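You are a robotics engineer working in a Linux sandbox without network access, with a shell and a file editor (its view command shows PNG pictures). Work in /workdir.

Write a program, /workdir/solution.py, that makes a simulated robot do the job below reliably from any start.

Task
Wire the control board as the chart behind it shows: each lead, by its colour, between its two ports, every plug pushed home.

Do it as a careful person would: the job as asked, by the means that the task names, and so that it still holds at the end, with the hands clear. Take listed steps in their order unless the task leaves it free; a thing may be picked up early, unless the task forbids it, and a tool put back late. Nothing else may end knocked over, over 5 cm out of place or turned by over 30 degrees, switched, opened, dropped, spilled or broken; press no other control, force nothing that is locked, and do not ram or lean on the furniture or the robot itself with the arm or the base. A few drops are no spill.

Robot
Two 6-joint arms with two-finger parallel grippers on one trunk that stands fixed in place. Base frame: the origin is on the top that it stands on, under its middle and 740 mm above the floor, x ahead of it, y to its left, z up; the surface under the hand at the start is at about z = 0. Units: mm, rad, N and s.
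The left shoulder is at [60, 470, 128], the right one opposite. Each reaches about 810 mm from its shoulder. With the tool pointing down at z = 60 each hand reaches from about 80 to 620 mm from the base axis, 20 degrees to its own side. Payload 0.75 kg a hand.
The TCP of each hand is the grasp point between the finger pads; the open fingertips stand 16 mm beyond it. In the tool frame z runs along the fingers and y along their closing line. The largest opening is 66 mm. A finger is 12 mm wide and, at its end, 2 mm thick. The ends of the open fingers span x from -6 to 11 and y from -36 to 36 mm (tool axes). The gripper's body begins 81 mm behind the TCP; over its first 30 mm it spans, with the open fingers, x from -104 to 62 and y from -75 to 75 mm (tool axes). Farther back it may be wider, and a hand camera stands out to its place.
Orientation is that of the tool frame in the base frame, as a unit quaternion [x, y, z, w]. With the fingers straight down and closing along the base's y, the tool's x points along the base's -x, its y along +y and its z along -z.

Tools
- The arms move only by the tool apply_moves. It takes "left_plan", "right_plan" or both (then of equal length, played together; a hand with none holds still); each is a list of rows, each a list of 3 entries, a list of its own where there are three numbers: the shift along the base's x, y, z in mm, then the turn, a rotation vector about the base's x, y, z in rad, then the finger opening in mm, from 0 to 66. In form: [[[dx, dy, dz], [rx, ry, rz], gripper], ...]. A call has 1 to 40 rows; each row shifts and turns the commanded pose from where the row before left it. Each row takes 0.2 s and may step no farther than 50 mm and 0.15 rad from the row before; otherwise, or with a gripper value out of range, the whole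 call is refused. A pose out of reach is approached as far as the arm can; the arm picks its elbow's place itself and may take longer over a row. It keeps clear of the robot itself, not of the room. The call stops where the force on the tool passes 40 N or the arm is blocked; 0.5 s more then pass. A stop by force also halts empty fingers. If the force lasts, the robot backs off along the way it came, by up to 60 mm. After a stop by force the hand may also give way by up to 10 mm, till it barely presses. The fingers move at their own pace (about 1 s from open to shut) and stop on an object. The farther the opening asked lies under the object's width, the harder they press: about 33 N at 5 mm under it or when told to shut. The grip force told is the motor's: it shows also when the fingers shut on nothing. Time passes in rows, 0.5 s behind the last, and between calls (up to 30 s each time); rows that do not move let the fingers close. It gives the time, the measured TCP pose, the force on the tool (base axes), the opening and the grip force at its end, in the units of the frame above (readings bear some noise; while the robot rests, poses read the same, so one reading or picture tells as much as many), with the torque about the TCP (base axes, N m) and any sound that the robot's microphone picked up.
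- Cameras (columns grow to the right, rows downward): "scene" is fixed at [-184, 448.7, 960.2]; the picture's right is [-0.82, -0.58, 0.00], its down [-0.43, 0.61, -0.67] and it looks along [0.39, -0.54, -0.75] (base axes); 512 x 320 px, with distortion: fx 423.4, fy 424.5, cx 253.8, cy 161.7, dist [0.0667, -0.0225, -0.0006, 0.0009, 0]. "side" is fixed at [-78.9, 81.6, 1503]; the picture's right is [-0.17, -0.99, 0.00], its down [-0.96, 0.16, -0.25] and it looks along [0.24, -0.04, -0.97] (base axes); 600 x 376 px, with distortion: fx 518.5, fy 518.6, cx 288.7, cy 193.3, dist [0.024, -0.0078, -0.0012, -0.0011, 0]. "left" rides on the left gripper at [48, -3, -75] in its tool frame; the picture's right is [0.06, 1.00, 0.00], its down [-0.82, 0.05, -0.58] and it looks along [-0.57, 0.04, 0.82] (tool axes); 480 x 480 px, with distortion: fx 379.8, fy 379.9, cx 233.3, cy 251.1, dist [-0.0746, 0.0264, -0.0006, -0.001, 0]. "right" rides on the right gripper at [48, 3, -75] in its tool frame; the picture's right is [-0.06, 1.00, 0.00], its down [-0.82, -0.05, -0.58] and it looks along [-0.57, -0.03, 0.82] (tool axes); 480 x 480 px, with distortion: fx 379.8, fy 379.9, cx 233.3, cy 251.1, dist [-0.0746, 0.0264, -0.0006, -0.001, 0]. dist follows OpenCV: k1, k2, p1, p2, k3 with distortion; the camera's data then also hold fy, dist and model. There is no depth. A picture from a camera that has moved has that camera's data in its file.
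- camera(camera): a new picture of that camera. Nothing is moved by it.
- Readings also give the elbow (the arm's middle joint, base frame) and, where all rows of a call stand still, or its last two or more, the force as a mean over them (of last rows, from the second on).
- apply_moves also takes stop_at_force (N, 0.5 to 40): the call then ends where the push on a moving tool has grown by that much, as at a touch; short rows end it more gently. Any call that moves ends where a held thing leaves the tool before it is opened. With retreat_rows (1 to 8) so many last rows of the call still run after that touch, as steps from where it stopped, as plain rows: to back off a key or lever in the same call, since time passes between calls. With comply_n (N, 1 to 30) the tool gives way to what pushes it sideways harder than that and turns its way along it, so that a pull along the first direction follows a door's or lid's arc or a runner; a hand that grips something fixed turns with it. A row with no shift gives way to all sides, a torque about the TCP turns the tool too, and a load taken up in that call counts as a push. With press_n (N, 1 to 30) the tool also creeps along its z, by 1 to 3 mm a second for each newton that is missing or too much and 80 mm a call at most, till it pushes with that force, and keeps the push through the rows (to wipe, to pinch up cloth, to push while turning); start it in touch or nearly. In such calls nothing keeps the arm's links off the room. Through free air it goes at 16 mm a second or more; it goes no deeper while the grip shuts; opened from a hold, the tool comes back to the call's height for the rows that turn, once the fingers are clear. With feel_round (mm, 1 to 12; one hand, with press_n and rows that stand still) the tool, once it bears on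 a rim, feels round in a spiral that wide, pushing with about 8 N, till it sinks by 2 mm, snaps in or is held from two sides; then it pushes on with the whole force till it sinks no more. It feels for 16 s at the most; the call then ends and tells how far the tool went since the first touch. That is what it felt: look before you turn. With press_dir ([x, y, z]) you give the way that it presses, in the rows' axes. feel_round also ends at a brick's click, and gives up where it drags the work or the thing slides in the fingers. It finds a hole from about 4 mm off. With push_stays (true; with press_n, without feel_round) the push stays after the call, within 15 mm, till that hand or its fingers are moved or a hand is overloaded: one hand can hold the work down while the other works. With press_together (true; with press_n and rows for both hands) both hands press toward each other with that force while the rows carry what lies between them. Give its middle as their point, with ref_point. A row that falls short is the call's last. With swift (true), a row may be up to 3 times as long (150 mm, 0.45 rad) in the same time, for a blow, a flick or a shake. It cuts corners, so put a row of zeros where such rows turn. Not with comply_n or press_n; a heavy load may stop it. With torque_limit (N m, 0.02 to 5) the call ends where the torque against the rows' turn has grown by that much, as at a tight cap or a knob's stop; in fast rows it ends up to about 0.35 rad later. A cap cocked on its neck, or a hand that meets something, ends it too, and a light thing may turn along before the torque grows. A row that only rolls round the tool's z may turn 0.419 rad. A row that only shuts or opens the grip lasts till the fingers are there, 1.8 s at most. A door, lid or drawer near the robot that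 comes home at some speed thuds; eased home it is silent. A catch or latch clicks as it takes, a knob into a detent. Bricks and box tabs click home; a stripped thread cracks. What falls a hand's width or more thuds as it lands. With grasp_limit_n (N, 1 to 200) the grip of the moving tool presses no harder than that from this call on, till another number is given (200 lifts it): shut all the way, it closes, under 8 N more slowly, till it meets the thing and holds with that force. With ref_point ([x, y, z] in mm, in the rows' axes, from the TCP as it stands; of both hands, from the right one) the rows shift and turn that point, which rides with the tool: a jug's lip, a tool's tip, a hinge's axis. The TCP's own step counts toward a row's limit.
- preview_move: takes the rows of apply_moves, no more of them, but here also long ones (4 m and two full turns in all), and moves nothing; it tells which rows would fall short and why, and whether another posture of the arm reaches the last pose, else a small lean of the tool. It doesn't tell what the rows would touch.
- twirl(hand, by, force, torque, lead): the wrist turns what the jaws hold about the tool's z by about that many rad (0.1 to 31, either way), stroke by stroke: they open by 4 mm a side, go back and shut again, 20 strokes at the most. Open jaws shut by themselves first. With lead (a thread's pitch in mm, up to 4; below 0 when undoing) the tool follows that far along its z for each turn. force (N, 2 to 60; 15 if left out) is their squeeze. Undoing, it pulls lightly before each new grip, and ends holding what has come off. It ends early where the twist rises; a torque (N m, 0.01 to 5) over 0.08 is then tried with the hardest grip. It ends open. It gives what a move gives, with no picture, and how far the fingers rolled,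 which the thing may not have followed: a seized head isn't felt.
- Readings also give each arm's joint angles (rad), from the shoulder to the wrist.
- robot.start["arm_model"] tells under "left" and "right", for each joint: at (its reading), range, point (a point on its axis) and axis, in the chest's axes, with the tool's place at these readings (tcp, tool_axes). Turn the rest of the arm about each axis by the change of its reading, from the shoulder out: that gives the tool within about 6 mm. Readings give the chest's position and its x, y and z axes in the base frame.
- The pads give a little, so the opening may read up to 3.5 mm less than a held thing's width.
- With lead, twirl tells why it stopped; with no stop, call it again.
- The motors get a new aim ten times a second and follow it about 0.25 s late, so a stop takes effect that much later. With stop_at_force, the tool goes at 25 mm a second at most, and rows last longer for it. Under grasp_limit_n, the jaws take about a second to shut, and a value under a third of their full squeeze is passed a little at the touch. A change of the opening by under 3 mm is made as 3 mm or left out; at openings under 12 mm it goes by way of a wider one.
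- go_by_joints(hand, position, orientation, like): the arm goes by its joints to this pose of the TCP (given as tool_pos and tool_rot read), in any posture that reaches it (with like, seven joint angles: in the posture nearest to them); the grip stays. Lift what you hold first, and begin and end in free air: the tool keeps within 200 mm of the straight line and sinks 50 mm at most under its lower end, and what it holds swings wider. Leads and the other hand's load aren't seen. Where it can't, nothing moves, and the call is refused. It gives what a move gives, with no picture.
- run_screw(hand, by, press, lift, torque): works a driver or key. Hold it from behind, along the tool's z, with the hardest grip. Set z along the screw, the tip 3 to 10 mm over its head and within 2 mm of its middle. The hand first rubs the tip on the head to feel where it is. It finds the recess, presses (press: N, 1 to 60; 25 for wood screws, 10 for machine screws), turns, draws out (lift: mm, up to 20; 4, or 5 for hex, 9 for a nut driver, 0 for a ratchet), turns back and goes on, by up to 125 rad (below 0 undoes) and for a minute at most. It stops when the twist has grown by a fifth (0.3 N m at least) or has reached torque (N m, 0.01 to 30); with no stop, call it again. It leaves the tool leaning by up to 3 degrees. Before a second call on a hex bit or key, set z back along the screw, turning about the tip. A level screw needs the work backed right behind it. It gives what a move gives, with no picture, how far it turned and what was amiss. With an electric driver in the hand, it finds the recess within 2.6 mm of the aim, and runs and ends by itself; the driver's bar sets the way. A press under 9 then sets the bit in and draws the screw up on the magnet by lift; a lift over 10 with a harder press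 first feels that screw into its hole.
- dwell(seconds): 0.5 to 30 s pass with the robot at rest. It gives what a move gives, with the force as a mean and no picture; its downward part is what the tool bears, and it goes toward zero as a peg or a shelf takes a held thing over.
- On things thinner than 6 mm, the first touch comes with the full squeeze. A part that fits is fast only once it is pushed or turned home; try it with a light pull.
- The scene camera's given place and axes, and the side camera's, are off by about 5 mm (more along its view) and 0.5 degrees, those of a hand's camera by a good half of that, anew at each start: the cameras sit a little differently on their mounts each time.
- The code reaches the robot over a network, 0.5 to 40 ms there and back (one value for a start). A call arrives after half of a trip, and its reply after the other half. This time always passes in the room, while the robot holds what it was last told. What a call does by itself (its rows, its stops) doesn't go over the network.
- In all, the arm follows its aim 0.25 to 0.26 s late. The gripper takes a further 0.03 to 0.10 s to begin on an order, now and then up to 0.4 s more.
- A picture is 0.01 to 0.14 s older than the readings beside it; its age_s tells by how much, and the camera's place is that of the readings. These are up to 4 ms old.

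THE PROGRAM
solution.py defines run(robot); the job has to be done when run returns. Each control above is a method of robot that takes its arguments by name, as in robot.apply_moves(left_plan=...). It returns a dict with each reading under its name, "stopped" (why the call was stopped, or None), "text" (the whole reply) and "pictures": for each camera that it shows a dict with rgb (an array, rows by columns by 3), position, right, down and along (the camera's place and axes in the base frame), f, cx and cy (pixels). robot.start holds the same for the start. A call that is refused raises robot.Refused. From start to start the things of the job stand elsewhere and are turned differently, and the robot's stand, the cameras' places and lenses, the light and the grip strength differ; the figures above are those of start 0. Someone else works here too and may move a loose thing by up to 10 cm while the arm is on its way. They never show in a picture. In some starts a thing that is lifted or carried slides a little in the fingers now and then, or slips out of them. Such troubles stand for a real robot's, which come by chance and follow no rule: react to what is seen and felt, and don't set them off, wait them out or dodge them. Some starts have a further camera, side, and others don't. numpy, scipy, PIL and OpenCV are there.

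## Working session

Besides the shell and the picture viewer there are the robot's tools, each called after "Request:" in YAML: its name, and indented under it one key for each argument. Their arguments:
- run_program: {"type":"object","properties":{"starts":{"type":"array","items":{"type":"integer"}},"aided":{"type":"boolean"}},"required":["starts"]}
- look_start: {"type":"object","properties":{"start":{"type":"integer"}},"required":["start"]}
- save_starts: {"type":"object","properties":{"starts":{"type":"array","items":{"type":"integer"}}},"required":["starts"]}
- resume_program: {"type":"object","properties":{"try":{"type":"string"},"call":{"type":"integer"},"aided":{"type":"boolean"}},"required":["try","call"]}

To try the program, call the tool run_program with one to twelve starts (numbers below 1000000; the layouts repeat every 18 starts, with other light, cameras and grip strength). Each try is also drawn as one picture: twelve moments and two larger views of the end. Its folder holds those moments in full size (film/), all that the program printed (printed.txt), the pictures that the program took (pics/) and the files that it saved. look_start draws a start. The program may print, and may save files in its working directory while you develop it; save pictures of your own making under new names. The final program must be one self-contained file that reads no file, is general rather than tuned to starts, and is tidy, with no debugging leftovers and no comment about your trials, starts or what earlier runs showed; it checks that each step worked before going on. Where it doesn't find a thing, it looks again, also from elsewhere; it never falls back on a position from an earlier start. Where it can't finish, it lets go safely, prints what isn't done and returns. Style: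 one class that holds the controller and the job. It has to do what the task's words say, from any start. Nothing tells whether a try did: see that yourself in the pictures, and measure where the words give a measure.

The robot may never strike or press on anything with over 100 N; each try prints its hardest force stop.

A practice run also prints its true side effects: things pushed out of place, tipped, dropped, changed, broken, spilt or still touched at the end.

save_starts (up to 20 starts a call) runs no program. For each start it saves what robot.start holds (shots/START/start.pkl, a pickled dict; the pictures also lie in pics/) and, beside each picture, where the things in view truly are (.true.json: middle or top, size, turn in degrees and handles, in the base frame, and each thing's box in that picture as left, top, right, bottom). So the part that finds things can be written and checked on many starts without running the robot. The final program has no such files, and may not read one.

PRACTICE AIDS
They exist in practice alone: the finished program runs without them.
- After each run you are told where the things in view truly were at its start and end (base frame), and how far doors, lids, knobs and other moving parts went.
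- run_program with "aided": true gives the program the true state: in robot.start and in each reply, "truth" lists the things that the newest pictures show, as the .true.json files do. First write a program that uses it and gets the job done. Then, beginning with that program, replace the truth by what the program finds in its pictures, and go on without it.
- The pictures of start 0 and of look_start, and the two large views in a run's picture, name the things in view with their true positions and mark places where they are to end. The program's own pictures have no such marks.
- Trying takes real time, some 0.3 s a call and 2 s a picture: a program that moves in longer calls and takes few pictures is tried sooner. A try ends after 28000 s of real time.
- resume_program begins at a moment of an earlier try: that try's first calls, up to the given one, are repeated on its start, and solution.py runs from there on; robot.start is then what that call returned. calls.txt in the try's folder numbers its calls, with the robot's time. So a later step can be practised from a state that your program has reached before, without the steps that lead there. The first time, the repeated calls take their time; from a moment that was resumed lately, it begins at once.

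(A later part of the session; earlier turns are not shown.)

```bash
cd /workdir && cat src/c_ctrl.py src/d_look.py
```

```text
# ---------------------------------------------------------------------------- controller and job

class Wiring:
    """Drives the arms, keeps the calibration and the map of the bench, and does the job."""

    SLOT = {"left": slice(4, 16), "right": slice(16, 28)}

    def __init__(self, robot):
        self.robot = robot
        self.reply = robot.start
        chest = pose(np.array(self.reply["chest axes"], float).T, self.reply["chest position"])
        self.arm, self.q, self.aim, self.slack, self.mount, self.grip = {}, {}, {}, {}, {}, {}
        for hand in HANDS:
            model = self.reply["arm_model"][hand]
            real = np.linalg.norm(model["axis"], axis=1) > 0.5
            axes = np.array(model["axis"], float)[real] @ chest[:3, :3].T
            u, _, v = np.linalg.svd(np.array(model["tool_axes"], float).T)
            self.arm[hand] = {"axis": axes / np.linalg.norm(axes, axis=1)[:, None], "real": real,
                              "point": apply(chest, np.array(model["point"])[real]),
                              "at": np.array(model["at"])[real], "range": np.array(model["range"])[real],
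                              "tool": chest @ pose(u @ v, model["tcp"])}
            self.q[hand] = self.joints(hand)
            self.aim[hand] = self.q[hand].copy()
            self.slack[hand] = np.zeros(6)
            self.grip[hand] = OPEN
            self.mount[hand] = inverse(self.read_pose(hand)) @ camera_pose(self.reply["pictures"][hand])
        self.given_mount = dict(self.mount)
        self.resting = {hand: flat(*(self.arm[hand]["point"][0][:2] * [1, 0.85] + [270, 0]), 240, 0) @ downward()
                        for hand in HANDS}
        self.busy = HANDS[0]
        # The board's place, height and yaw; for each arm its joints' errors and its hand's offset.
        self.state = np.zeros(28)
        arm_doubt = np.r_[np.array([0.8, 0.8, 0.8, 2, 2, 3.5]) * DEG, 4, 4, 4, 0.4 * DEG, 0.4 * DEG, 0.4 * DEG]
        self.doubt = np.diag(np.r_[40, 40, 0.4, 8 * DEG, arm_doubt, arm_doubt] ** 2)
        self.drift = {hand: np.eye(4) for hand in HANDS}
        self.located = False
        self.tone = np.zeros((len(MAP_X), len(MAP_Y), 3), np.float32)
        self.slant = np.full(self.tone.shape[:2], np.inf)
        self.bench = np.zeros(self.tone.shape[:2], bool)
        self.stale = self.bench.copy()
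        # Each lead's ports by the chart, the colour that is in a port, and the ports that were pushed home.
        self.chart, self.plugged, self.latched = {}, {}, set()
        # For each lead: its cells of the map, its loose plugs, and the steps that were tried on it.
        self.likes, self.loose, self.tried = {}, {}, {colour: [] for colour in LEADS}
        self.snaps = 0

    # ------------------------------------------------------------------------ where the hands are

    def read_pose(self, hand):
        return pose(Rotation.from_quat(self.reply[hand + "_tool_rot"]).as_matrix(), self.reply[hand + "_tool_pos"])

    def joints(self, hand):
        return np.array(self.reply[hand + "_joint angles"], float)[self.arm[hand]["real"]]

    def board(self, state=None):
        return flat(*(self.state if state is None else state)[:4])

    def modelled(self, hand, q, state=None):
        """The pose of the fingers at joint readings q, by the calibration."""
        errors = (self.state if state is None else state)[self.SLOT[hand]]
        return forward(self.arm[hand], q + errors[:6])[0] @ nudge(errors[6:])

    def hand_pose(self, hand):
        return self.modelled(hand, self.q[hand]) @ self.drift[hand]

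    def joints_for(self, hand, target, near):
        """The joint readings at which the fingers are at target, or None."""
        errors = self.state[self.SLOT[hand]]
        q = solve(self.arm[hand], target @ inverse(nudge(errors[6:]) @ self.drift[hand]), near + errors[:6])
        return None if q is None else q - errors[:6]

    # ------------------------------------------------------------------------ moving

    def send(self, hand, aims):
        """Plays commanded joint angles, one row each or more where the step is long."""
        arm, steps, self.busy = self.arm[hand], [self.aim[hand]], hand
        for aim in aims:
            jump = gap(forward(arm, steps[-1])[0], forward(arm, aim)[0])
            count = int(max(np.linalg.norm(jump[:3]) / 45, np.linalg.norm(jump[3:]) / 0.135))
            steps += list(np.linspace(steps[-1], aim, count + 2)[1:])
        for first in range(0, len(steps) - 1, 40):
            poses = [forward(arm, aim)[0] for aim in steps[first:first + 41]]
            rows = [[step[:3].tolist(), step[3:].tolist(), float(self.grip[hand])] for step in map(gap, poses, poses[1:])]
            self.aim[hand] = steps[first + len(rows)]
            try:
                self.reply = self.robot.apply_moves(**{hand + "_plan": rows})
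            except self.robot.Refused:
                self.aim[hand] = steps[first]
                say('REFUSED')  #D
                return False
            self.q = {each: self.joints(each) for each in HANDS}
            self.snaps += "snap" in str(self.reply.get("heard"))
            if "pop" in str(self.reply.get("heard")):
                self.latched.clear()
            if self.reply["stopped"] or "out of reach" in self.reply["text"]:
                self.aim[hand], self.slack[hand] = self.q[hand].copy(), np.zeros(6)
                return False
        return True

    def stiction(self, hand, q):
        reach = np.linalg.norm(forward(self.arm[hand], q)[0][:2, 3] - self.arm[hand]["point"][0][:2])
        return STICTION + STICTION_BY_REACH * reach / 1000

    def follow(self, hand, path, rest=0):
        """Leads the joints through the readings in path, aiming ahead by what friction takes."""
        start = previous = self.q[hand]
        aim, slack, aims = self.aim[hand], self.slack[hand], []
        for q in path:
            step, band = q - previous, self.stiction(hand, q)
            leaning = np.where(np.abs(step) > 0.03 * DEG, np.sign(step) * band, np.clip(slack, -band, band))
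            aim, slack, previous = aim + step + leaning - slack, leaning, q
            aims.append(aim)
        if not self.send(hand, aims + aims[-1:] * rest):
            return False
        moved = (self.q[hand] - start) * np.sign(slack) > 0.15 * DEG
        self.slack[hand] = np.where(moved, slack, np.clip(slack + previous - self.q[hand], -band, band))
        return True

    def strain(self, hand, q):
        """Above 0 where a posture comes too near the trunk, the shoulder, a wall beside the bench or a joint's end."""
        arm, side = self.arm[hand], 1 if hand == "left" else -1
        links = chain(arm, q)
        elbow, tool = apply(links[2], arm["point"][2]), links[-1] @ arm["tool"]
        room = max(side * arm["point"][0][1] + 20, side * self.state[1] + BOARD_END + ELBOW_ROOM if self.located else 0)
        out = tool[:2, 3] - arm["point"][0][:2]
        camera_outside = (1 + tool[:2, 0] @ out / np.linalg.norm(out)) / 2
        nearest = np.interp(tool[2, 3], *SHOULDER_ROOM) - 45 * camera_outside ** 2
        return max((side * elbow[1] - room) / 300, (nearest - np.linalg.norm(out)) / 300, q[0] - 1.29, -0.9 - q[0],
                   0.55 - q[2], q[2] - 2.95, 0.45 - q[4], q[4] - 2.12, abs(q[5]) - 2.95)

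    def route(self, hand, targets, start, q, pace=28.0, leeway=0.02):
        """Joint readings along straight lines from start through the targets, or None."""
        path, allowed = [], max(self.strain(hand, q) + 0.02, leeway)
        for target in targets:
            miss = gap(start, target)
            count = max(1, int(np.ceil(max(np.linalg.norm(miss[:3]) / pace, np.linalg.norm(miss[3:]) / 0.1))))
            for share in np.arange(1, count + 1) / count:
                between = pose(pose(miss[3:] * share)[:3, :3] @ start[:3, :3], start[:3, 3] + miss[:3] * share)
                q = self.joints_for(hand, between, q)
                if q is None or self.strain(hand, q) > allowed:
                    return None
                path.append(q)
            start = target
        return path

    def go(self, hand, *targets, pace=28.0, rest=0, leeway=0.11):
        path = self.route(hand, targets, self.hand_pose(hand), self.q[hand], pace, leeway)
        say('   no route') if path is None else 0  #D
        return path is not None and self.follow(hand, path, rest)

    def rise(self, hand, height):
        """Lifts the hand straight up to a height, unless it is there."""
        start = self.hand_pose(hand)
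        return start[2, 3] > height - 5 or self.go(hand, raised(start, height - start[2, 3]), leeway=0.4)

    def set_grip(self, hand, opening):
        self.grip[hand] = opening
        self.send(hand, [self.aim[hand]])
        return self.reply[hand + "_gripper_width"]

    def holds(self, hand):
        return self.grip[hand] == 0 and self.reply[hand + "_gripper_width"] > 1.5

    # ------------------------------------------------------------------------ looking

    def snap(self, hand):
        view = dict(self.robot.camera(camera=hand)["pictures"][hand], hand=hand)
        smooth = cv2.GaussianBlur(view["rgb"].astype(np.float32), (0, 0), 0.7)
        view.update(root=np.sqrt(smooth), log=np.log(smooth + 12), tone=np.log(smooth + 4), q=self.q[hand].copy(),
                    opening=self.reply[hand + "_gripper_width"], eye=self.hand_pose(hand) @ self.mount[hand],
                    hidden=[3 * port for port in self.plugged])
        view["free"] = free_of_fingers(view, self.mount[hand], view["opening"])
        pixels, shown, slant = overhead(view, MAP_X[::5], MAP_Y[::5], 0.0)
        shown &= self.bench[::5, ::5]
        wood = sample(view["tone"], pixels)[shown][np.argsort(slant[shown])[:600]]
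        view["tone"] -= np.median(wood, 0) if len(wood) > 50 else np.log(np.float32(WOOD))
        return view

    def register(self, view, coarse=False, least=4):
        """Finds the board in a picture, and by it the hand's true pose; the calibration learns from that."""
        hand, q = view["hand"], view["q"]
        # The board's pose in the hand's frame, about a pivot at the fingers, and its doubt.
        expected = inverse(self.modelled(hand, q)) @ self.board()
        pivot = inverse(expected) @ pose(expected[:3, :3], (0, 0, 20))

        def seen_from(state):
            return inverse(self.modelled(hand, q, state)) @ self.board(state) @ pivot

        base = seen_from(self.state)
        slope = np.zeros((6, len(self.state)))
        for k in np.r_[0:4, self.SLOT[hand]]:
            slope[:, k] = offset(inverse(base) @ seen_from(self.state + 1e-4 * np.eye(len(self.state))[k])) / 1e-4
        prior = slope @ self.doubt @ slope.T + spread(0.6, 0.8, 0.5, 0.25, 0.2, 0.25)
        T = inverse(self.mount[hand]) @ base

        def measure(T, each):
            T = T @ inverse(pivot)
            rows = find_edges(view, T, BOARD_EDGES, each, 1.5 + each / 3) if each >= 2 else find_marks(view, T, each)
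            if len(rows):
                rows[:, :3] = apply(inverse(pivot), rows[:, :3])
            return rows

        z = np.zeros(6)
        if coarse:
            score, found = match_board(view, T @ inverse(pivot), 30)
            if score < 0.45:
                return 0
            z = fit(view, T, prior, measure, (14, 9, 6, 4), offset(inverse(T) @ found @ pivot))[0]
        z, left, residual = fit(view, T, prior, measure, (0.8, 0.4, 0.3), z)
        good = int(np.sum(np.abs(residual) < 2.5))
        if good < least or good < 0.7 * len(residual):
            return 0
        gain = self.doubt @ slope.T @ np.linalg.inv(prior)
        self.state = self.state + gain @ z
        self.doubt = self.doubt - gain @ (prior - left) @ gain.T
        true = self.board() @ pivot @ inverse(base @ nudge(z))
        self.drift[hand] = inverse(self.modelled(hand, q)) @ true
        view["eye"] = true @ self.mount[hand]
        return good

    # ------------------------------------------------------------------------ travelling

    def reaches(self, hand, target):
        """Joint readings for a pose, if the arm can take it without strain."""
        shoulder, side = self.arm[hand]["point"][0], 1 if hand == "left" else -1
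        wrist = apply(target, (0, 0, -200))
        waist = np.arctan2(wrist[1] - shoulder[1], wrist[0] - shoulder[0])
        if np.hypot(*wrist[:2]) < 170 or np.hypot(*apply(target, (-104, 0, -95))[:2]) < 75:
            return None
        q = self.joints_for(hand, target, np.array([-side * waist, 0.2, 1.5, 0.0, 1.3,
                                                    -side * wrap(waist - heading(target) + np.pi)]))
        return q if q is not None and self.strain(hand, q) < 0 else None

    def swing(self, hand, target):
        """Joint readings evenly between the arm's posture and that for target, if the hand stays up on the way."""
        start, end = self.q[hand], self.reaches(hand, target)
        if end is None:
            return None
        path = list(np.linspace(start, end, 2 + int(np.max(np.abs(end - start) / [0.04, 0.04, 0.05, 0.08, 0.06, 0.08])))[1:])
        floor = min(self.hand_pose(hand)[2, 3], target[2, 3], 90) - 3
        return path if all(self.modelled(hand, q)[2, 3] > floor for q in path) else None

    def travel(self, hand, target, height=110.0, rest=1):
        """Goes to a pose by way of a safe height, after the other hand has made room."""
        other = HANDS[hand == "left"]
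        if target is not self.resting[hand] and not self.park(other):
            return False
        start = self.hand_pose(hand)
        rise, above = (raised(end, max(height - end[2, 3], 0)) for end in (start, target))
        middle = flat(*(self.arm[hand]["point"][0][:2] * [1, 0.55] + [270, 0]), max(height, 160), 0) @ downward()
        for stations in ([rise, above], [rise, pose(middle[:3, :3], (rise[:3, 3] + above[:3, 3]) / 2), above],
                         [rise, middle, above], [raised(start, 30), middle, raised(target, 30)]):
            path = self.route(hand, stations + [target], start, self.q[hand])
            if path is not None:
                return self.follow(hand, path, rest)
        for station in (self.resting[hand], above):
            path = self.swing(hand, station) if self.rise(hand, 90) else None
            if path is None or not self.follow(hand, path):
                return False
        return self.go(hand, target, rest=rest)

    def park(self, hand):
        def parked():
            return np.linalg.norm(gap(self.hand_pose(hand), self.resting[hand])[:3]) < 60

        if not parked():
            self.travel(hand, self.resting[hand], rest=0)
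        return parked()

    # ------------------------------------------------------------------------ finding the board

    def viewpoint(self, hand, point, distance, yaw, lean, row=110):
        """The hand's pose from which a point shows in the middle of the given row of its picture."""
        sight = np.array([0, (row - 250) / 380, 1])
        ahead = apply(self.mount[hand], distance * sight / np.linalg.norm(sight))
        return flat(*point, yaw) @ downward(lean) @ pose(shift=-ahead)

    def nearer_hand(self, point):
        return min(HANDS, key=lambda hand: np.linalg.norm(self.arm[hand]["point"][0][:2] - point[:2]))

    def learn_mount(self, hand, views):
        mount = find_mount(views, self.given_mount[hand])
        if mount is not None:
            self.mount[hand] = mount
            for view in views:
                view["free"] = free_of_fingers(view, mount, view["opening"])
                view["eye"] = self.modelled(hand, view["q"]) @ mount
        return mount is not None

    def find_board(self):
        """Looks from one place after the other till the board's ports and labels are made out."""
        for x, y in ((330, -150), (330, 150), (230, -200), (230, 200), (430, -300), (430, 300)):
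            hand, views = self.nearer_hand(np.array([x, y])), []
            for aside, yaw in ((-40, 12), (40, -12), (0, 0)):
                if self.travel(hand, flat(x + aside / 2, y + aside, 230, yaw * DEG) @ downward(), rest=2):
                    views.append(self.snap(hand))
            if len(views) < 3 or not self.learn_mount(hand, views):
                continue
            for view in views[::-1]:
                for place in spot_board(view):
                    self.state[:4] = place
                    if self.register(view, coarse=True, least=12):
                        self.located = True
                        return hand
        return None

    def calibrate(self, hand):
        """Learns an arm's errors from pictures of the board taken in different postures."""
        side = 1 if hand == "left" else -1
        shoulder = apply(inverse(self.board()), self.arm[hand]["point"][0])[1]
        middle = side * np.clip(side * shoulder - 280, 60, 250)
        good = 0
        for stage in (((0, 270, 0, -5), (40, 230, 25, 10), (-40, 230, -25, 5)),
                      ((30, 170, -30, 15), (-30, 170, 30, 0), (0, 135, 0, 12), (0, 260, -15 * side, 25))):
            views = []
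            for aside, distance, yaw, lean in stage:
                point = apply(self.board(), (0, middle + side * aside, PORT_Z))
                target = self.viewpoint(hand, point, distance, self.state[3] + yaw * DEG, lean * DEG, 230)
                if self.reaches(hand, target) is not None and self.travel(hand, target, rest=2):
                    views.append(self.snap(hand))
            if not good and (not views or not self.learn_mount(hand, views)):
                return False
            good += sum(bool(self.register(view, coarse=True, least=8)) for view in views)
            if not good:
                return False
        return good >= 3

    def face(self, point):
        """Takes a picture of a point behind the board, with whichever hand gets there."""
        first = self.nearer_hand(point)
        for (yaw, lean), hand in itertools.product(((15, 40), (30, 35), (42, 30)), (first, HANDS[first == "left"])):
            target = self.viewpoint(hand, point, 380, self.state[3] + yaw * (-DEG if hand == "left" else DEG), lean * DEG, 150)
            if self.reaches(hand, target) is not None and self.travel(hand, target, rest=2):
                return self.snap(hand)
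        return None

    def read_chart(self):
        """Looks at the chart from one place after the other, till it has shown two fitting ports for each lead."""
        sheet, lines = self.board() @ pose((0, CHART_LEAN, 0), (CHART_FOOT, 0, 0)), {}
        for aside in np.array([120, -120, 0, 200, -200, -60, 60]) * (1 if self.busy == "left" else -1):
            view = self.face(apply(sheet, (0, aside, 225)))
            lines.update(read_lines(view, sheet) if view else {})
            say('chart', aside, lines); note(stage='chart')  #D
            chart = {colour: [port for port in sorted(lines) if lines[port] == colour and PORTS[port][1] == kind]
                     for colour, (kind, _) in LEADS.items()}
            if all(len(ports) == 2 for ports in chart.values()):
                self.chart = chart
                return True
        return False

    # ------------------------------------------------------------------------ the map of the bench

    def chart_bench(self, view, steepest=0.95):
        """Enters a picture into the map wherever it is newer, or looks down more steeply."""
        pixels, shown, slant = overhead(view, MAP_X, MAP_Y, 6.0)
        tone = sample(view["tone"], pixels)
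        coarse = np.uint8(np.clip(tone[::4, ::4] * (shown & self.bench)[::4, ::4, None] * 80 + 128.5, 0, 255))
        tone -= (cv2.resize(cv2.medianBlur(coarse, 15), shown.shape[::-1]) - np.float32(128)) / 80
        better = shown & (slant < steepest) & (slant < self.slant)
        self.tone[better], self.slant[better] = tone[better], slant[better]

    def forget(self):
        """Lets new pictures replace what the map holds."""
        self.slant[np.isfinite(self.slant)] = 9.0

    def overlook(self, point, distance=330.0):
        """Takes a picture of the bench round a point, with whichever hand gets there."""
        first = self.nearer_hand(point)
        for lean, row in ((-18, 150), (-8, 150), (0, 190), (10, 220)):
            for hand in (first, HANDS[first == "left"]):
                for yaw in np.array([0, 45, 90, 135, -45, -90, 170]) * (-DEG if hand == "left" else DEG):
                    target = self.viewpoint(hand, (*point[:2], 0), distance, yaw, lean * DEG, row)
                    if self.reaches(hand, target) is not None:
                        self.grip[hand] = OPEN
                        if self.travel(hand, target, rest=2):
                            view = self.snap(hand)
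                            self.chart_bench(view)
                            return view
        return None

    def survey(self, wanted):
        """Takes new pictures till they cover the wanted cells of the map, and those that are stale."""
        self.forget()
        self.tone[self.stale] = 0
        cells, wanted = CELLS[::5, ::5], ((wanted | self.stale) & self.bench)[::5, ::5]
        self.stale[:] = False
        point = self.hand_pose(self.busy)[:3, 3]
        for _ in range(16):
            unseen = cv2.GaussianBlur((wanted & (self.slant[::5, ::5] > 1)).astype(np.float32), (0, 0), 10)
            if unseen.max() < 0.1:
                break
            worth = unseen * wanted / (1 + np.linalg.norm(cells - point, axis=-1) / 2000)
            point = cells[np.unravel_index(worth.argmax(), worth.shape)]
            self.overlook(point)
            wanted = wanted & (np.linalg.norm(cells - point, axis=-1) > 45)

    def lay_out_bench(self):
        """Marks the cells of the map that lie before the board and clear of the robot."""
        self.bench = (apply(inverse(self.board()), CELLS)[..., 0] < -LIP - 2) & (CELLS[..., 0] > 20) & ~around((0, 0), 60)
        for hand in HANDS:
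            self.bench &= ~around(self.arm[hand]["point"][0], 105)

    def strip(self, depth, reach):
        """The cells up to so far before the board, and so far to either side of its middle."""
        x, y, _ = np.moveaxis(apply(inverse(self.board()), CELLS), -1, 0)
        return (x > -depth) & (np.abs(y) < reach)
```

```bash
cd /workdir && cat src/e_hand.py src/g_job.py src/x_dev.py
```

```text
    # ------------------------------------------------------------------------ seeing a plug from close by

    def see_lying(self, view, colour, plug, doubt):
        """A lying plug's pose from a close picture, or None; doubt is how far it may be from where it was."""
        height = girth(colour)[1]
        expected = inverse(view["eye"]) @ plug
        steps = np.linspace(-1, 1, 11)
        guess, _ = search_plug(view, expected, colour, grid([0], [0], steps[1::2] * 2 * doubt * DEG),
                               grid(np.linspace(-2, 2, 21) * doubt, steps * doubt * 0.6, [0]))
        loose, share = fit_plug(view, guess, colour, spread(3, 3, 4, 8, 6, 4), guess)
        seen = view["eye"] @ loose
        middle, eye = body_middle(seen), view["eye"][:3, 3]
        say('   lying', round(share, 2), np.r_[middle[2] - height / 2, np.degrees(np.arcsin(seen[2, :2]))], (inverse(plug) @ seen)[:2, 3]); note(plug=loose, col=colour, stage='lying')  #D
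        if abs(middle[2] - height / 2) < 2.5 and abs(seen[2, 0]) < 0.08:
            middle = eye + (middle - eye) * (eye[2] - height / 2) / (eye[2] - middle[2])
            level = inverse(view["eye"]) @ flat(*middle, heading(seen)) @ pose(shift=-MIDDLE)
            seen = view["eye"] @ fit_plug(view, level, colour, spread(3, 3, 0.3, 0.3, 0.3, 4), level)[0]
        return seen if share > 0.45 else None

    def see_held(self, view, colour, held):
        """The held plug's pose in the hand's frame, or None where the picture doesn't show it there."""
        mount = self.mount[view["hand"]]
        expected = inverse(mount) @ held
        guess, _ = search_plug(view, expected, colour, grid([0], np.arange(-16, 17, 2) * DEG, [0]),
                               grid([-1, 0, 1], [0], [-0.5, 0, 0.5]))
        seen, share = fit_plug(view, expected, colour, about_pads(spread(1, 0.3, 0.4, 0.7, 5, 0.7)), guess)
        if share < 0.75:
            guess, _ = search_plug(view, expected, colour, grid([0], np.arange(-36, 37, 4) * DEG, [0]),
                                   grid(np.arange(-10, 10.1, 0.8), [0], np.arange(-7, 4.1, 1.2)))
            slipped, more = fit_plug(view, guess, colour, spread(3, 0.3, 2, 0.7, 5, 0.7), guess)
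            slip = offset(inverse(expected) @ slipped)
            if more > share + 0.1 + 0.02 * np.linalg.norm(slip[:3]) + 0.01 * abs(slip[4]) / DEG:
                seen, share = slipped, more
        say('   held', round(share, 2), degs(offset(inverse(expected) @ seen))); note(plug=seen, col=colour, stage='held')  #D
        return mount @ seen if share > 0.4 else None

    def see_plugged(self, hand, port):
        """How far the plug in a port stands out from being home, or None where there is no such plug."""
        colour, best = self.plugged[port], (0.25, None)
        for aside in (0, 20, -20):
            self.grip[hand] = 30
            target = raised(self.socket(port) @ flat(0, 0, 0, aside * DEG) @ usual_grip(colour), 45)
            if not self.travel(hand, target, height=0):
                continue
            view = dict(self.snap(hand), plugged=True)
            if not self.register(view) and not self.register(view, coarse=True):
                continue
            expected = inverse(view["eye"]) @ self.socket(port)
            guess, _ = search_plug(view, expected, colour, np.zeros((1, 3)), grid(np.arange(-11, 2, 0.7), *[(-1, 0, 1)] * 2))
            seen, share = fit_plug(view, expected, colour, spread(6, 0.5, 0.3, 1, 1.5, 1.5), guess)
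            say('   plugged', port, round(share, 2), degs(offset(inverse(expected) @ seen))); note(plug=seen, col=colour, stage='plugged')  #D
            if share > best[0]:
                best = (share, -(inverse(expected) @ seen)[0, 3])
            if share > 0.45:
                break
        return best[1]

    # ------------------------------------------------------------------------ taking and putting down

    def hover(self, hand, target):
        """Enters a picture from a little above a grip into the map."""
        self.grip[hand] = 40
        if not self.travel(hand, raised(target, 50), rest=2):
            return None
        view = self.snap(hand)
        self.forget()
        self.chart_bench(view, 1.2)
        return view

    def settle(self, hand, target, tries):
        """Goes to a pose nearby and corrects what friction leaves; False if the hand comes down on something."""
        for _ in range(tries):
            moved = self.go(hand, target, pace=10, rest=1)
            miss = gap(target, self.hand_pose(hand))[:3]
            if not moved or (miss[2] > 3.2 and self.reply[hand + "_force"][2] > 8):
                say('   blocked', miss, self.reply[hand + '_force'])  #D
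                return False
            if np.linalg.norm(miss) < 0.8:
                break
        return True

    def let_go(self, hand):
        """Takes the load off the fingers, opens them and rises."""
        if self.grip[hand] == 0:
            self.follow(hand, [self.q[hand]])
            self.set_grip(hand, 26)
        self.rise(hand, 80)

    def tip_over(self, hand, colour, plug):
        """If the fingers are shut on the narrow faces of a plug, rolls it and lets it slide off flat; says whether it did."""
        (width, height), start = girth(colour), self.hand_pose(hand)
        if width == height or abs(self.reply[hand + "_gripper_width"] - height + 1.1) > 1.3:
            return False
        for roll in (55, -55):
            rolled = raised(plug @ pose((roll * DEG, 0, 0)) @ inverse(plug) @ start, 34)
            x, _, z = apply(inverse(self.board()) @ rolled, grid((-104, 62), (-75, 75), (-81, -200))).T
            if np.all((x < -45) | (z > 90)) and self.go(hand, raised(start, 34), rolled, pace=15):
                self.set_grip(hand, 56)
                self.go(hand, rolled @ pose(shift=(0, 0, -45)), raised(start, 80))
                say('   tipped', roll)  #D
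                self.stale |= self.extent(colour)
                return True
        return False

    def pick(self, hand, colour, plug, slew):
        """Takes a lying plug by its sides and lifts it; gives its pose in the hand's frame, or None."""
        width = girth(colour)[0]
        self.grip[hand] = width + 9 + 15 * abs(slew)
        for over, tries in ((18, 1), (7, 1), (0, 3)):
            level, pitch = slewed(lying(plug, colour), slew), np.clip(np.arcsin(plug[2, 0]), -18 * DEG, 12 * DEG)
            grip = grip_on(girth(colour), ALONG, LEAN + pitch)
            if abs(pitch) < 6 * DEG or self.reaches(hand, level @ grip) is None:
                grip = usual_grip(colour)
            if not self.settle(hand, raised(level @ grip, over), tries):
                return None
            if over != 7:
                seen = self.see_lying(self.snap(hand), colour, plug, 2.5)
                plug = plug if seen is None else seen
        shift = offset(grip @ inverse(self.hand_pose(hand)) @ slewed(plug, slew)) * [1, 0, 1, 0, 1, 0]
        opening = self.set_grip(hand, 0)
        say('   gripped', opening, degs(shift), round(slew / DEG))  #D
        if width - 0.5 < opening < width + 6:
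            self.set_grip(hand, opening + 4)
            opening = self.set_grip(hand, 0)
            say('   gripped', opening)  #D
        if self.tip_over(hand, colour, level) or not width - 2.7 < opening < width + 1:
            return None
        self.go(hand, raised(self.hand_pose(hand), 30), rest=1)
        return self.see_held(self.snap(hand), colour, inverse(grip) @ nudge(shift))

    def put_back(self, hand, stations):
        """Carries what the hand still holds back along the stations, and lets go of it at the first."""
        if self.holds(hand):
            nearest = np.argmin([np.linalg.norm(gap(self.hand_pose(hand), station)[:3]) for station in stations])
            self.go(hand, *stations[nearest::-1])
        self.let_go(hand)

    # ------------------------------------------------------------------------ plugging in

    def socket(self, port, out=0.0, up=0.0):
        """The pose of a plug that is home in a port, or so far before and above that."""
        return self.board() @ pose(shift=(-out, PORTS[port][0], PORT_Z + up))

    def nose_place(self, hand, nose, port):
        """Where a point of the hand is from a port's mouth, in the board's axes, and how the joints shift it."""
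        T, J = forward(self.arm[hand], self.q[hand])
        mouth = inverse(self.socket(port))
        return apply(mouth @ self.hand_pose(hand), nose), mouth[:3, :3] @ (J[:3] + np.cross(J[3:].T, T[:3, :3] @ nose).T)

    def line_up(self, hand, nose, port, place):
        """Short, fine moves of the nose till it is at the mouth; the wrist's joints, which move in jerks, stay as they are."""
        at, J = self.nose_place(hand, nose, port)
        for out, gain in ((2.5, 1.0),) + ((0.3, 0.7),) * 7:
            way = (place - at - [out, 0, 0]) * gain
            way[0] = max(way[0], -1.5)
            self.follow(hand, [self.q[hand] + np.r_[np.linalg.solve(J[:, :3], way), 0, 0, 0]], rest=1)
            at, J = self.nose_place(hand, nose, port)
            say('   crept', 0, at - place)  #D
            if at[0] > -1.3 and np.abs(at - place)[1:].max() < 0.8:
                break

    def push(self, hand, nose, port, length, place):
        """Pushes the nose along the port's axis with a growing force, till it snaps home or proves to be on the face.

        Gives how deep it went.
        """
        unloaded, lag = self.aim[hand] - self.slack[hand] - self.q[hand], self.slack[hand][:3]
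        wrist, lift, snaps = self.aim[hand][3:], 0.0, self.snaps
        at, J = self.nose_place(hand, nose, port)
        for force in range(4, 29, 4):
            lift += 0.5 * (place[2] - at[2]) * (force > 4)
            way = np.clip(length + 0.7 - at[0], 0.5, 2.5), (place[1] - at[1]) * (at[0] < -0.8), place[2] - at[2] + lift
            aim = np.r_[self.q[hand][:3] + unloaded[:3] + lag + np.linalg.solve(J[:, :3], way), wrist]
            aim += J[0] / 1000 * force / STIFFNESS
            free = self.send(hand, [(self.aim[hand] + aim) / 2, aim, aim])
            at, J = self.nose_place(hand, nose, port)
            say('   push', force, at, self.reply[hand + '_force'])  #D
            if free:
                self.slack[hand] = aim - self.q[hand] - unloaded
            if self.snaps > snaps:
                self.latched.add(port)
                return length
            if at[0] < 4 and np.abs(at - place)[1:].max() > 2.3:
                return 0
            if not free or (force >= 8 and at[0] < min(force / 4 - 1.2, 3)) or at[0] > length + 3:
                break
        return at[0]

    def insert(self, hand, colour, held, port):
        """Brings the held plug into a port; False if it sits badly in the fingers or finds no way in."""
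        length = nose_length(colour)
        for aside, up in ((0, 0), (0, 0), (0, 0.9), (0, -0.9), (1, 0), (-1, 0), (0, 1.8), (0, -1.8)):
            if not self.go(hand, self.socket(port, length + 35, 5) @ inverse(held), pace=15, rest=1) and not self.holds(hand):
                return False
            view = self.snap(hand)
            marks = self.register(view) or self.register(view, coarse=True)
            held = self.see_held(view, colour, held)
            if held is None or not sits_well(held, colour):
                return False
            if not marks or not all(self.go(hand, self.socket(port, length + out) @ inverse(held), pace=10, rest=rest)
                                    for out, rest in ((20, 0), (11, 1))):
                continue
            marks = self.register(self.snap(hand))
            say('   marks', marks)  #D
            nose, place = apply(held, (length, 0, 0)), np.array([0, aside, up])
            self.line_up(hand, nose, port, place)
            if self.push(hand, nose, port, length, place) > 3:
                return True
            self.go(hand, self.socket(port, length + 8) @ inverse(held), pace=12)
        return False

    def secure(self, hand, port):
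        """Looks whether the plug in a port is home; if not, or if it wasn't heard to latch, pushes it on."""
        colour = self.plugged[port]
        grip, length = grip_on(girth(colour), ALONG + 2), nose_length(colour)
        for tries_left in (3, 2, 1, 0):
            out = self.see_plugged(hand, port)
            if out is None:
                del self.plugged[port]
                self.latched.discard(port)
                self.stale |= around(self.socket(port, 80)[:3, 3], 100)
                return False
            home = out < 0.8 and port in self.latched
            if home or not tries_left:
                return home
            self.grip[hand] = girth(colour)[0] + 9
            if all(self.settle(hand, raised(self.socket(port, out) @ grip, over), 2) for over in (18, 0)):
                nose = apply(inverse(self.hand_pose(hand)) @ self.socket(port, out), (length, 0, 0))
                self.set_grip(hand, 0)
                if self.push(hand, nose, port, length, np.zeros(3)) > length - 0.5:
                    self.latched.add(port)
            self.let_go(hand)

    # ------------------------------------------------------------------------ the job

    def wire(self, colour, hand, plug, slew, port, stations, tail):
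        """Takes a plug, carries it to its port and pushes it home."""
        grip = usual_grip(colour)
        self.tried[colour].append((hand, slewed(plug, slew) @ grip))
        view = self.hover(hand, slewed(plug, slew) @ grip)
        if view is None:
            return
        self.take_stock()
        plug = next((T for T in self.loose[colour] if apart(T, plug) < 25 and T[:, 0] @ plug[:, 0] > 0.9), plug)
        seen = self.see_lying(view, colour, plug, 5)
        if seen is None or finger_room(self.room(colour), slewed(seen, slew) @ grip, girth(colour)[0]) < 2.5:
            say('  not takeable', seen is None)  #D
            return
        held = self.pick(hand, colour, seen, slew)
        stations = [T @ grip for T in [raised(slewed(lying(seen, colour), slew), 3), *stations]]
        if held is None or not sits_well(held, colour):
            self.tried[colour].append((HANDS[hand == "left"], stations[0]))
            self.put_back(hand, stations[:1])
            return
        self.stale |= self.extent(colour)
        if self.go(hand, *stations[1:]) and self.insert(hand, colour, held, port):
            self.let_go(hand)
            self.plugged[port] = colour
            self.stale |= around(body_middle(tail), 60) | around(self.socket(port, 90)[:3, 3], 40)
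            self.secure(hand, port)
        else:
            self.put_back(hand, stations)

    def shift(self, colour, hand, hold, size, grip, stations, goal):
        """Takes a lead by a plug or by its cable, and lays that end down elsewhere."""
        self.tried[colour] += [("shift", hold @ grip), ("goal", goal)]
        if self.hover(hand, hold @ grip) is None:
            return
        self.take_stock()
        across = np.arange(-size[0] / 2 - 8, size[0] / 2 + 8.1, 0.5)
        profile = read_map(self.likes[colour], apply(hold, grid((-4, 0, 4), across, [0]))).reshape(3, -1).mean(0)
        target = hold @ pose(shift=(0, profile @ across / max(profile.sum(), 1), 0)) @ grip
        if profile.sum() < size[0] or finger_room(self.room(colour), target, size[0]) < 2.5:
            say('  no cable', profile.sum())  #D
            return
        self.grip[hand] = size[0] + 9
        if all(self.settle(hand, raised(target, over), tries) for over, tries in ((18, 1), (7, 1), (0, 3))):
            opening = self.set_grip(hand, 0)
            say('  pinched', opening)  #D
            if opening < 1.2:
                self.set_grip(hand, size[0] + 9)
                self.settle(hand, raised(target, -2), 2)
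                opening = self.set_grip(hand, 0)
                say('  pinched', opening)  #D
            if opening < size[0] + 2 and not (size[0] > THICK and self.tip_over(hand, colour, hold)):
                self.stale |= self.extent(colour) | around(goal[:3, 3], 60)
                stations = [T @ grip for T in stations]
                if not self.go(hand, *stations, pace=18):
                    self.put_back(hand, [raised(target, 3), *stations])
                    return
                for over in (15, 1.5 if size[0] > THICK else 6):
                    self.settle(hand, raised(stations[-1], over - LIFT), 1)
        self.let_go(hand)

    def advance(self, colour, may_shift):
        """One step on with a lead: a plug into its port if that can well be done, else into a better place."""
        self.look_for(colour)
        room, loops = self.room(colour), self.loops()
        say('LEAD', colour, [degs(offset(inverse(self.board()) @ T))[[0, 1, 5]] for T in self.loose[colour]], 't', self.reply['t']); dump(self)  #D
        cost, wiring = self.cheapest(self.wirings(colour, room, loops), self.can_wire)
        if may_shift and cost > DETOUR + 30:
            other_cost, shifting = self.cheapest(self.shifts(colour, room, loops), self.can_shift)
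            if other_cost + DETOUR < cost:
                say(' SHIFT', round(other_cost), shifting[1], shifting[3][0], cost, apply(inverse(self.board()), [shifting[2][:3, 3], shifting[5][-1][:3, 3], shifting[6][:3, 3]])[:, :2].ravel(), np.degrees(heading(shifting[6])))  #D
                self.shift(*shifting)
                return
        if cost < (np.inf if may_shift else 2 * DETOUR):
            say(' WIRE', round(cost), wiring[1], wiring[4], round(wiring[3] / DEG), apply(inverse(self.board()), [T[:3, 3] for T in [wiring[2]] + wiring[5][4:-4] + [wiring[6]]])[:, :2].ravel())  #D
            self.wire(*wiring)
        else: say(' NO WAY')  #D

    def wire_all(self):
        """Works on each open lead in turn; one that makes no headway waits till the others have had theirs."""
        turns = dict.fromkeys(self.chart, 0)
        while waiting := [colour for colour in self.chart if self.free_ports(colour) and turns[colour] < 3]:
            self.survey(self.stale)
            self.take_stock()
            for colour in waiting:
                if not self.loose[colour]:
                    self.look_for(colour)
            say('ORDER', {c: round(self.urgency(c)) for c in waiting})  #D
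            colour = min(waiting, key=lambda each: (turns[each], self.urgency(each)))
            turns[colour] += 1
            for free in (2, 1):
                for steps_left in (3, 2, 1, 0):
                    if len(self.free_ports(colour)) == free:
                        self.advance(colour, steps_left > 0)

    def check_all(self):
        """Looks at each plug once more and pushes home what has come loose; gives the leads that aren't done."""
        home = set()
        for port in sorted(self.plugged):
            hand = self.nearer_hand(self.socket(port)[:3, 3])
            if self.travel(hand, raised(self.socket(port) @ usual_grip(self.plugged[port]), 45), 90, 0) and self.secure(hand, port):
                home.add(port)
        return [colour for colour, ports in self.chart.items() if not set(ports) <= home & self.latched]

    def prepare(self):
        """Finds the board, calibrates the arms and reads the chart; gives what went wrong, if anything."""
        for hand in HANDS:
            self.park(hand)
        first = self.find_board()
        if first is None:
            return "the board wasn't found"
        for hand in (first, HANDS[first == "left"]):
            if not self.calibrate(hand) and not self.calibrate(hand):
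                return f"the {hand} hand's camera couldn't make out the board"
        self.lay_out_bench()
        return None if self.read_chart() else "the chart couldn't be read"

    def run(self):
        trouble = self.prepare()
        if trouble is None:
            self.survey(self.strip(330, 420))
            for _ in range(3):
                self.wire_all()
                undone = self.check_all()
                if not undone:
                    break
            else:
                trouble = "leads not wired or not home: " + ", ".join(undone)
        for hand in (self.busy, HANDS[self.busy == "left"]):
            self.let_go(hand)
            self.park(hand)
        print("All leads are wired." if trouble is None else "Not done: " + trouble)


import pickle as _pickle, time as _time
np.set_printoptions(suppress=True, linewidth=220, precision=1)
_out = open('out.txt', 'w', buffering=1)
class Tap:
    """development only: records every call"""
    def __init__(self, robot):
        self._r = robot; self.start = robot.start; self.Refused = robot.Refused; self.log = [('start', {}, self.slim(robot.start))]; self.truth = robot.start.get('truth'); Tap.me = self
    def slim(self, r):
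        r = dict(r); r['pictures'] = {c: dict(p, rgb=cv2.imencode('.png', p['rgb'])[1]) for c, p in r.get('pictures', {}).items()}; return r
    def __getattr__(self, name):
        def call(**kw):
            r = getattr(self._r, name)(**kw); self.log.append((name, kw, self.slim(r)))
            if r.get('truth'): self.truth = r['truth']
            t = [l for l in r['text'].split('\n') if not l.startswith(('left_', 'right_', 'chest', 't:', 'left joints allow', 'right joints allow', 'stops so far', 'hardest', 'taken', 'picture'))]
            t = ' '.join(t)
            for a, b in (('the commanded pose is now the measured one', ''), ('(the readings are from after the stop)', ''), ('tool went since the first touch', 'went'), ('it sank and bears again, or is held from two sides', 'sank'), ('hand out of reach, approached as far as the arm can', 'OOR'), ('the force on the tool passed its limit', 'FORCE'), ('stopped in row', 'row')): t = t.replace(a, b)
            if t and name != 'camera': say('      !!', t[:160])
            return r
        return call
    def save(self): _pickle.dump(self.log, open('log.pkl', 'wb'))
def say(*a): print(f'[{len(Tap.me.log)-1}]', *a, file=_out)
def degs(z): return np.r_[z[:3], np.degrees(z[3:])]
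def note(**kw): Tap.me.log[-1][2].setdefault('note', {}).update(kw)
def tplug(name, near):
    c = [t for t in Tap.me.truth or [] if t['name'] == name + ' plug']
    if not c: return np.eye(4), 0
    t = min(c, key=lambda t: np.hypot(*(np.array(t['centre'][:2]) - near[:2])))
    return flat(*t['centre'], (t['yaw'] + 90) * DEG) @ pose(shift=(t['size'][2] / 2 - SHAPES[LEADS[name][0]]['nose'][0], 0, 0)), t['tilt']
_snap = Wiring.snap
def _snap2(self, h):
    v = _snap(self, h); note(eye=v['eye'], mount=self.mount[h], board=self.board(), state=self.state.copy(), aim=self.aim[h].copy()); return v
Wiring.snap = _snap2
MAPS = []
def dump(w):
    MAPS.append(dict(i=len(Tap.me.log) - 1, tone=np.int8(np.clip(w.tone * 40, -127, 127)), seen=np.isfinite(w.slant), state=w.state.copy(), plugged=dict(w.plugged), tried={k: list(v) for k, v in w.tried.items()}))
def run(robot):
    import gzip, traceback
    tap = Tap(robot)
    try:
        w = Wiring(tap); w.run(); say('END t', w.reply['t'], 'snaps', w.snaps, sorted(w.plugged))
        w.forget(); w.survey(w.strip(130, 280)); dump(w)
        for h in HANDS: w.park(h)
    except Exception as e:
        say('CRASH', traceback.format_exc()); print('crash', repr(e)[:100])
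    tap.save()
    with gzip.open('maps.pkl.gz', 'wb', 1) as f: _pickle.dump(MAPS, f)
```

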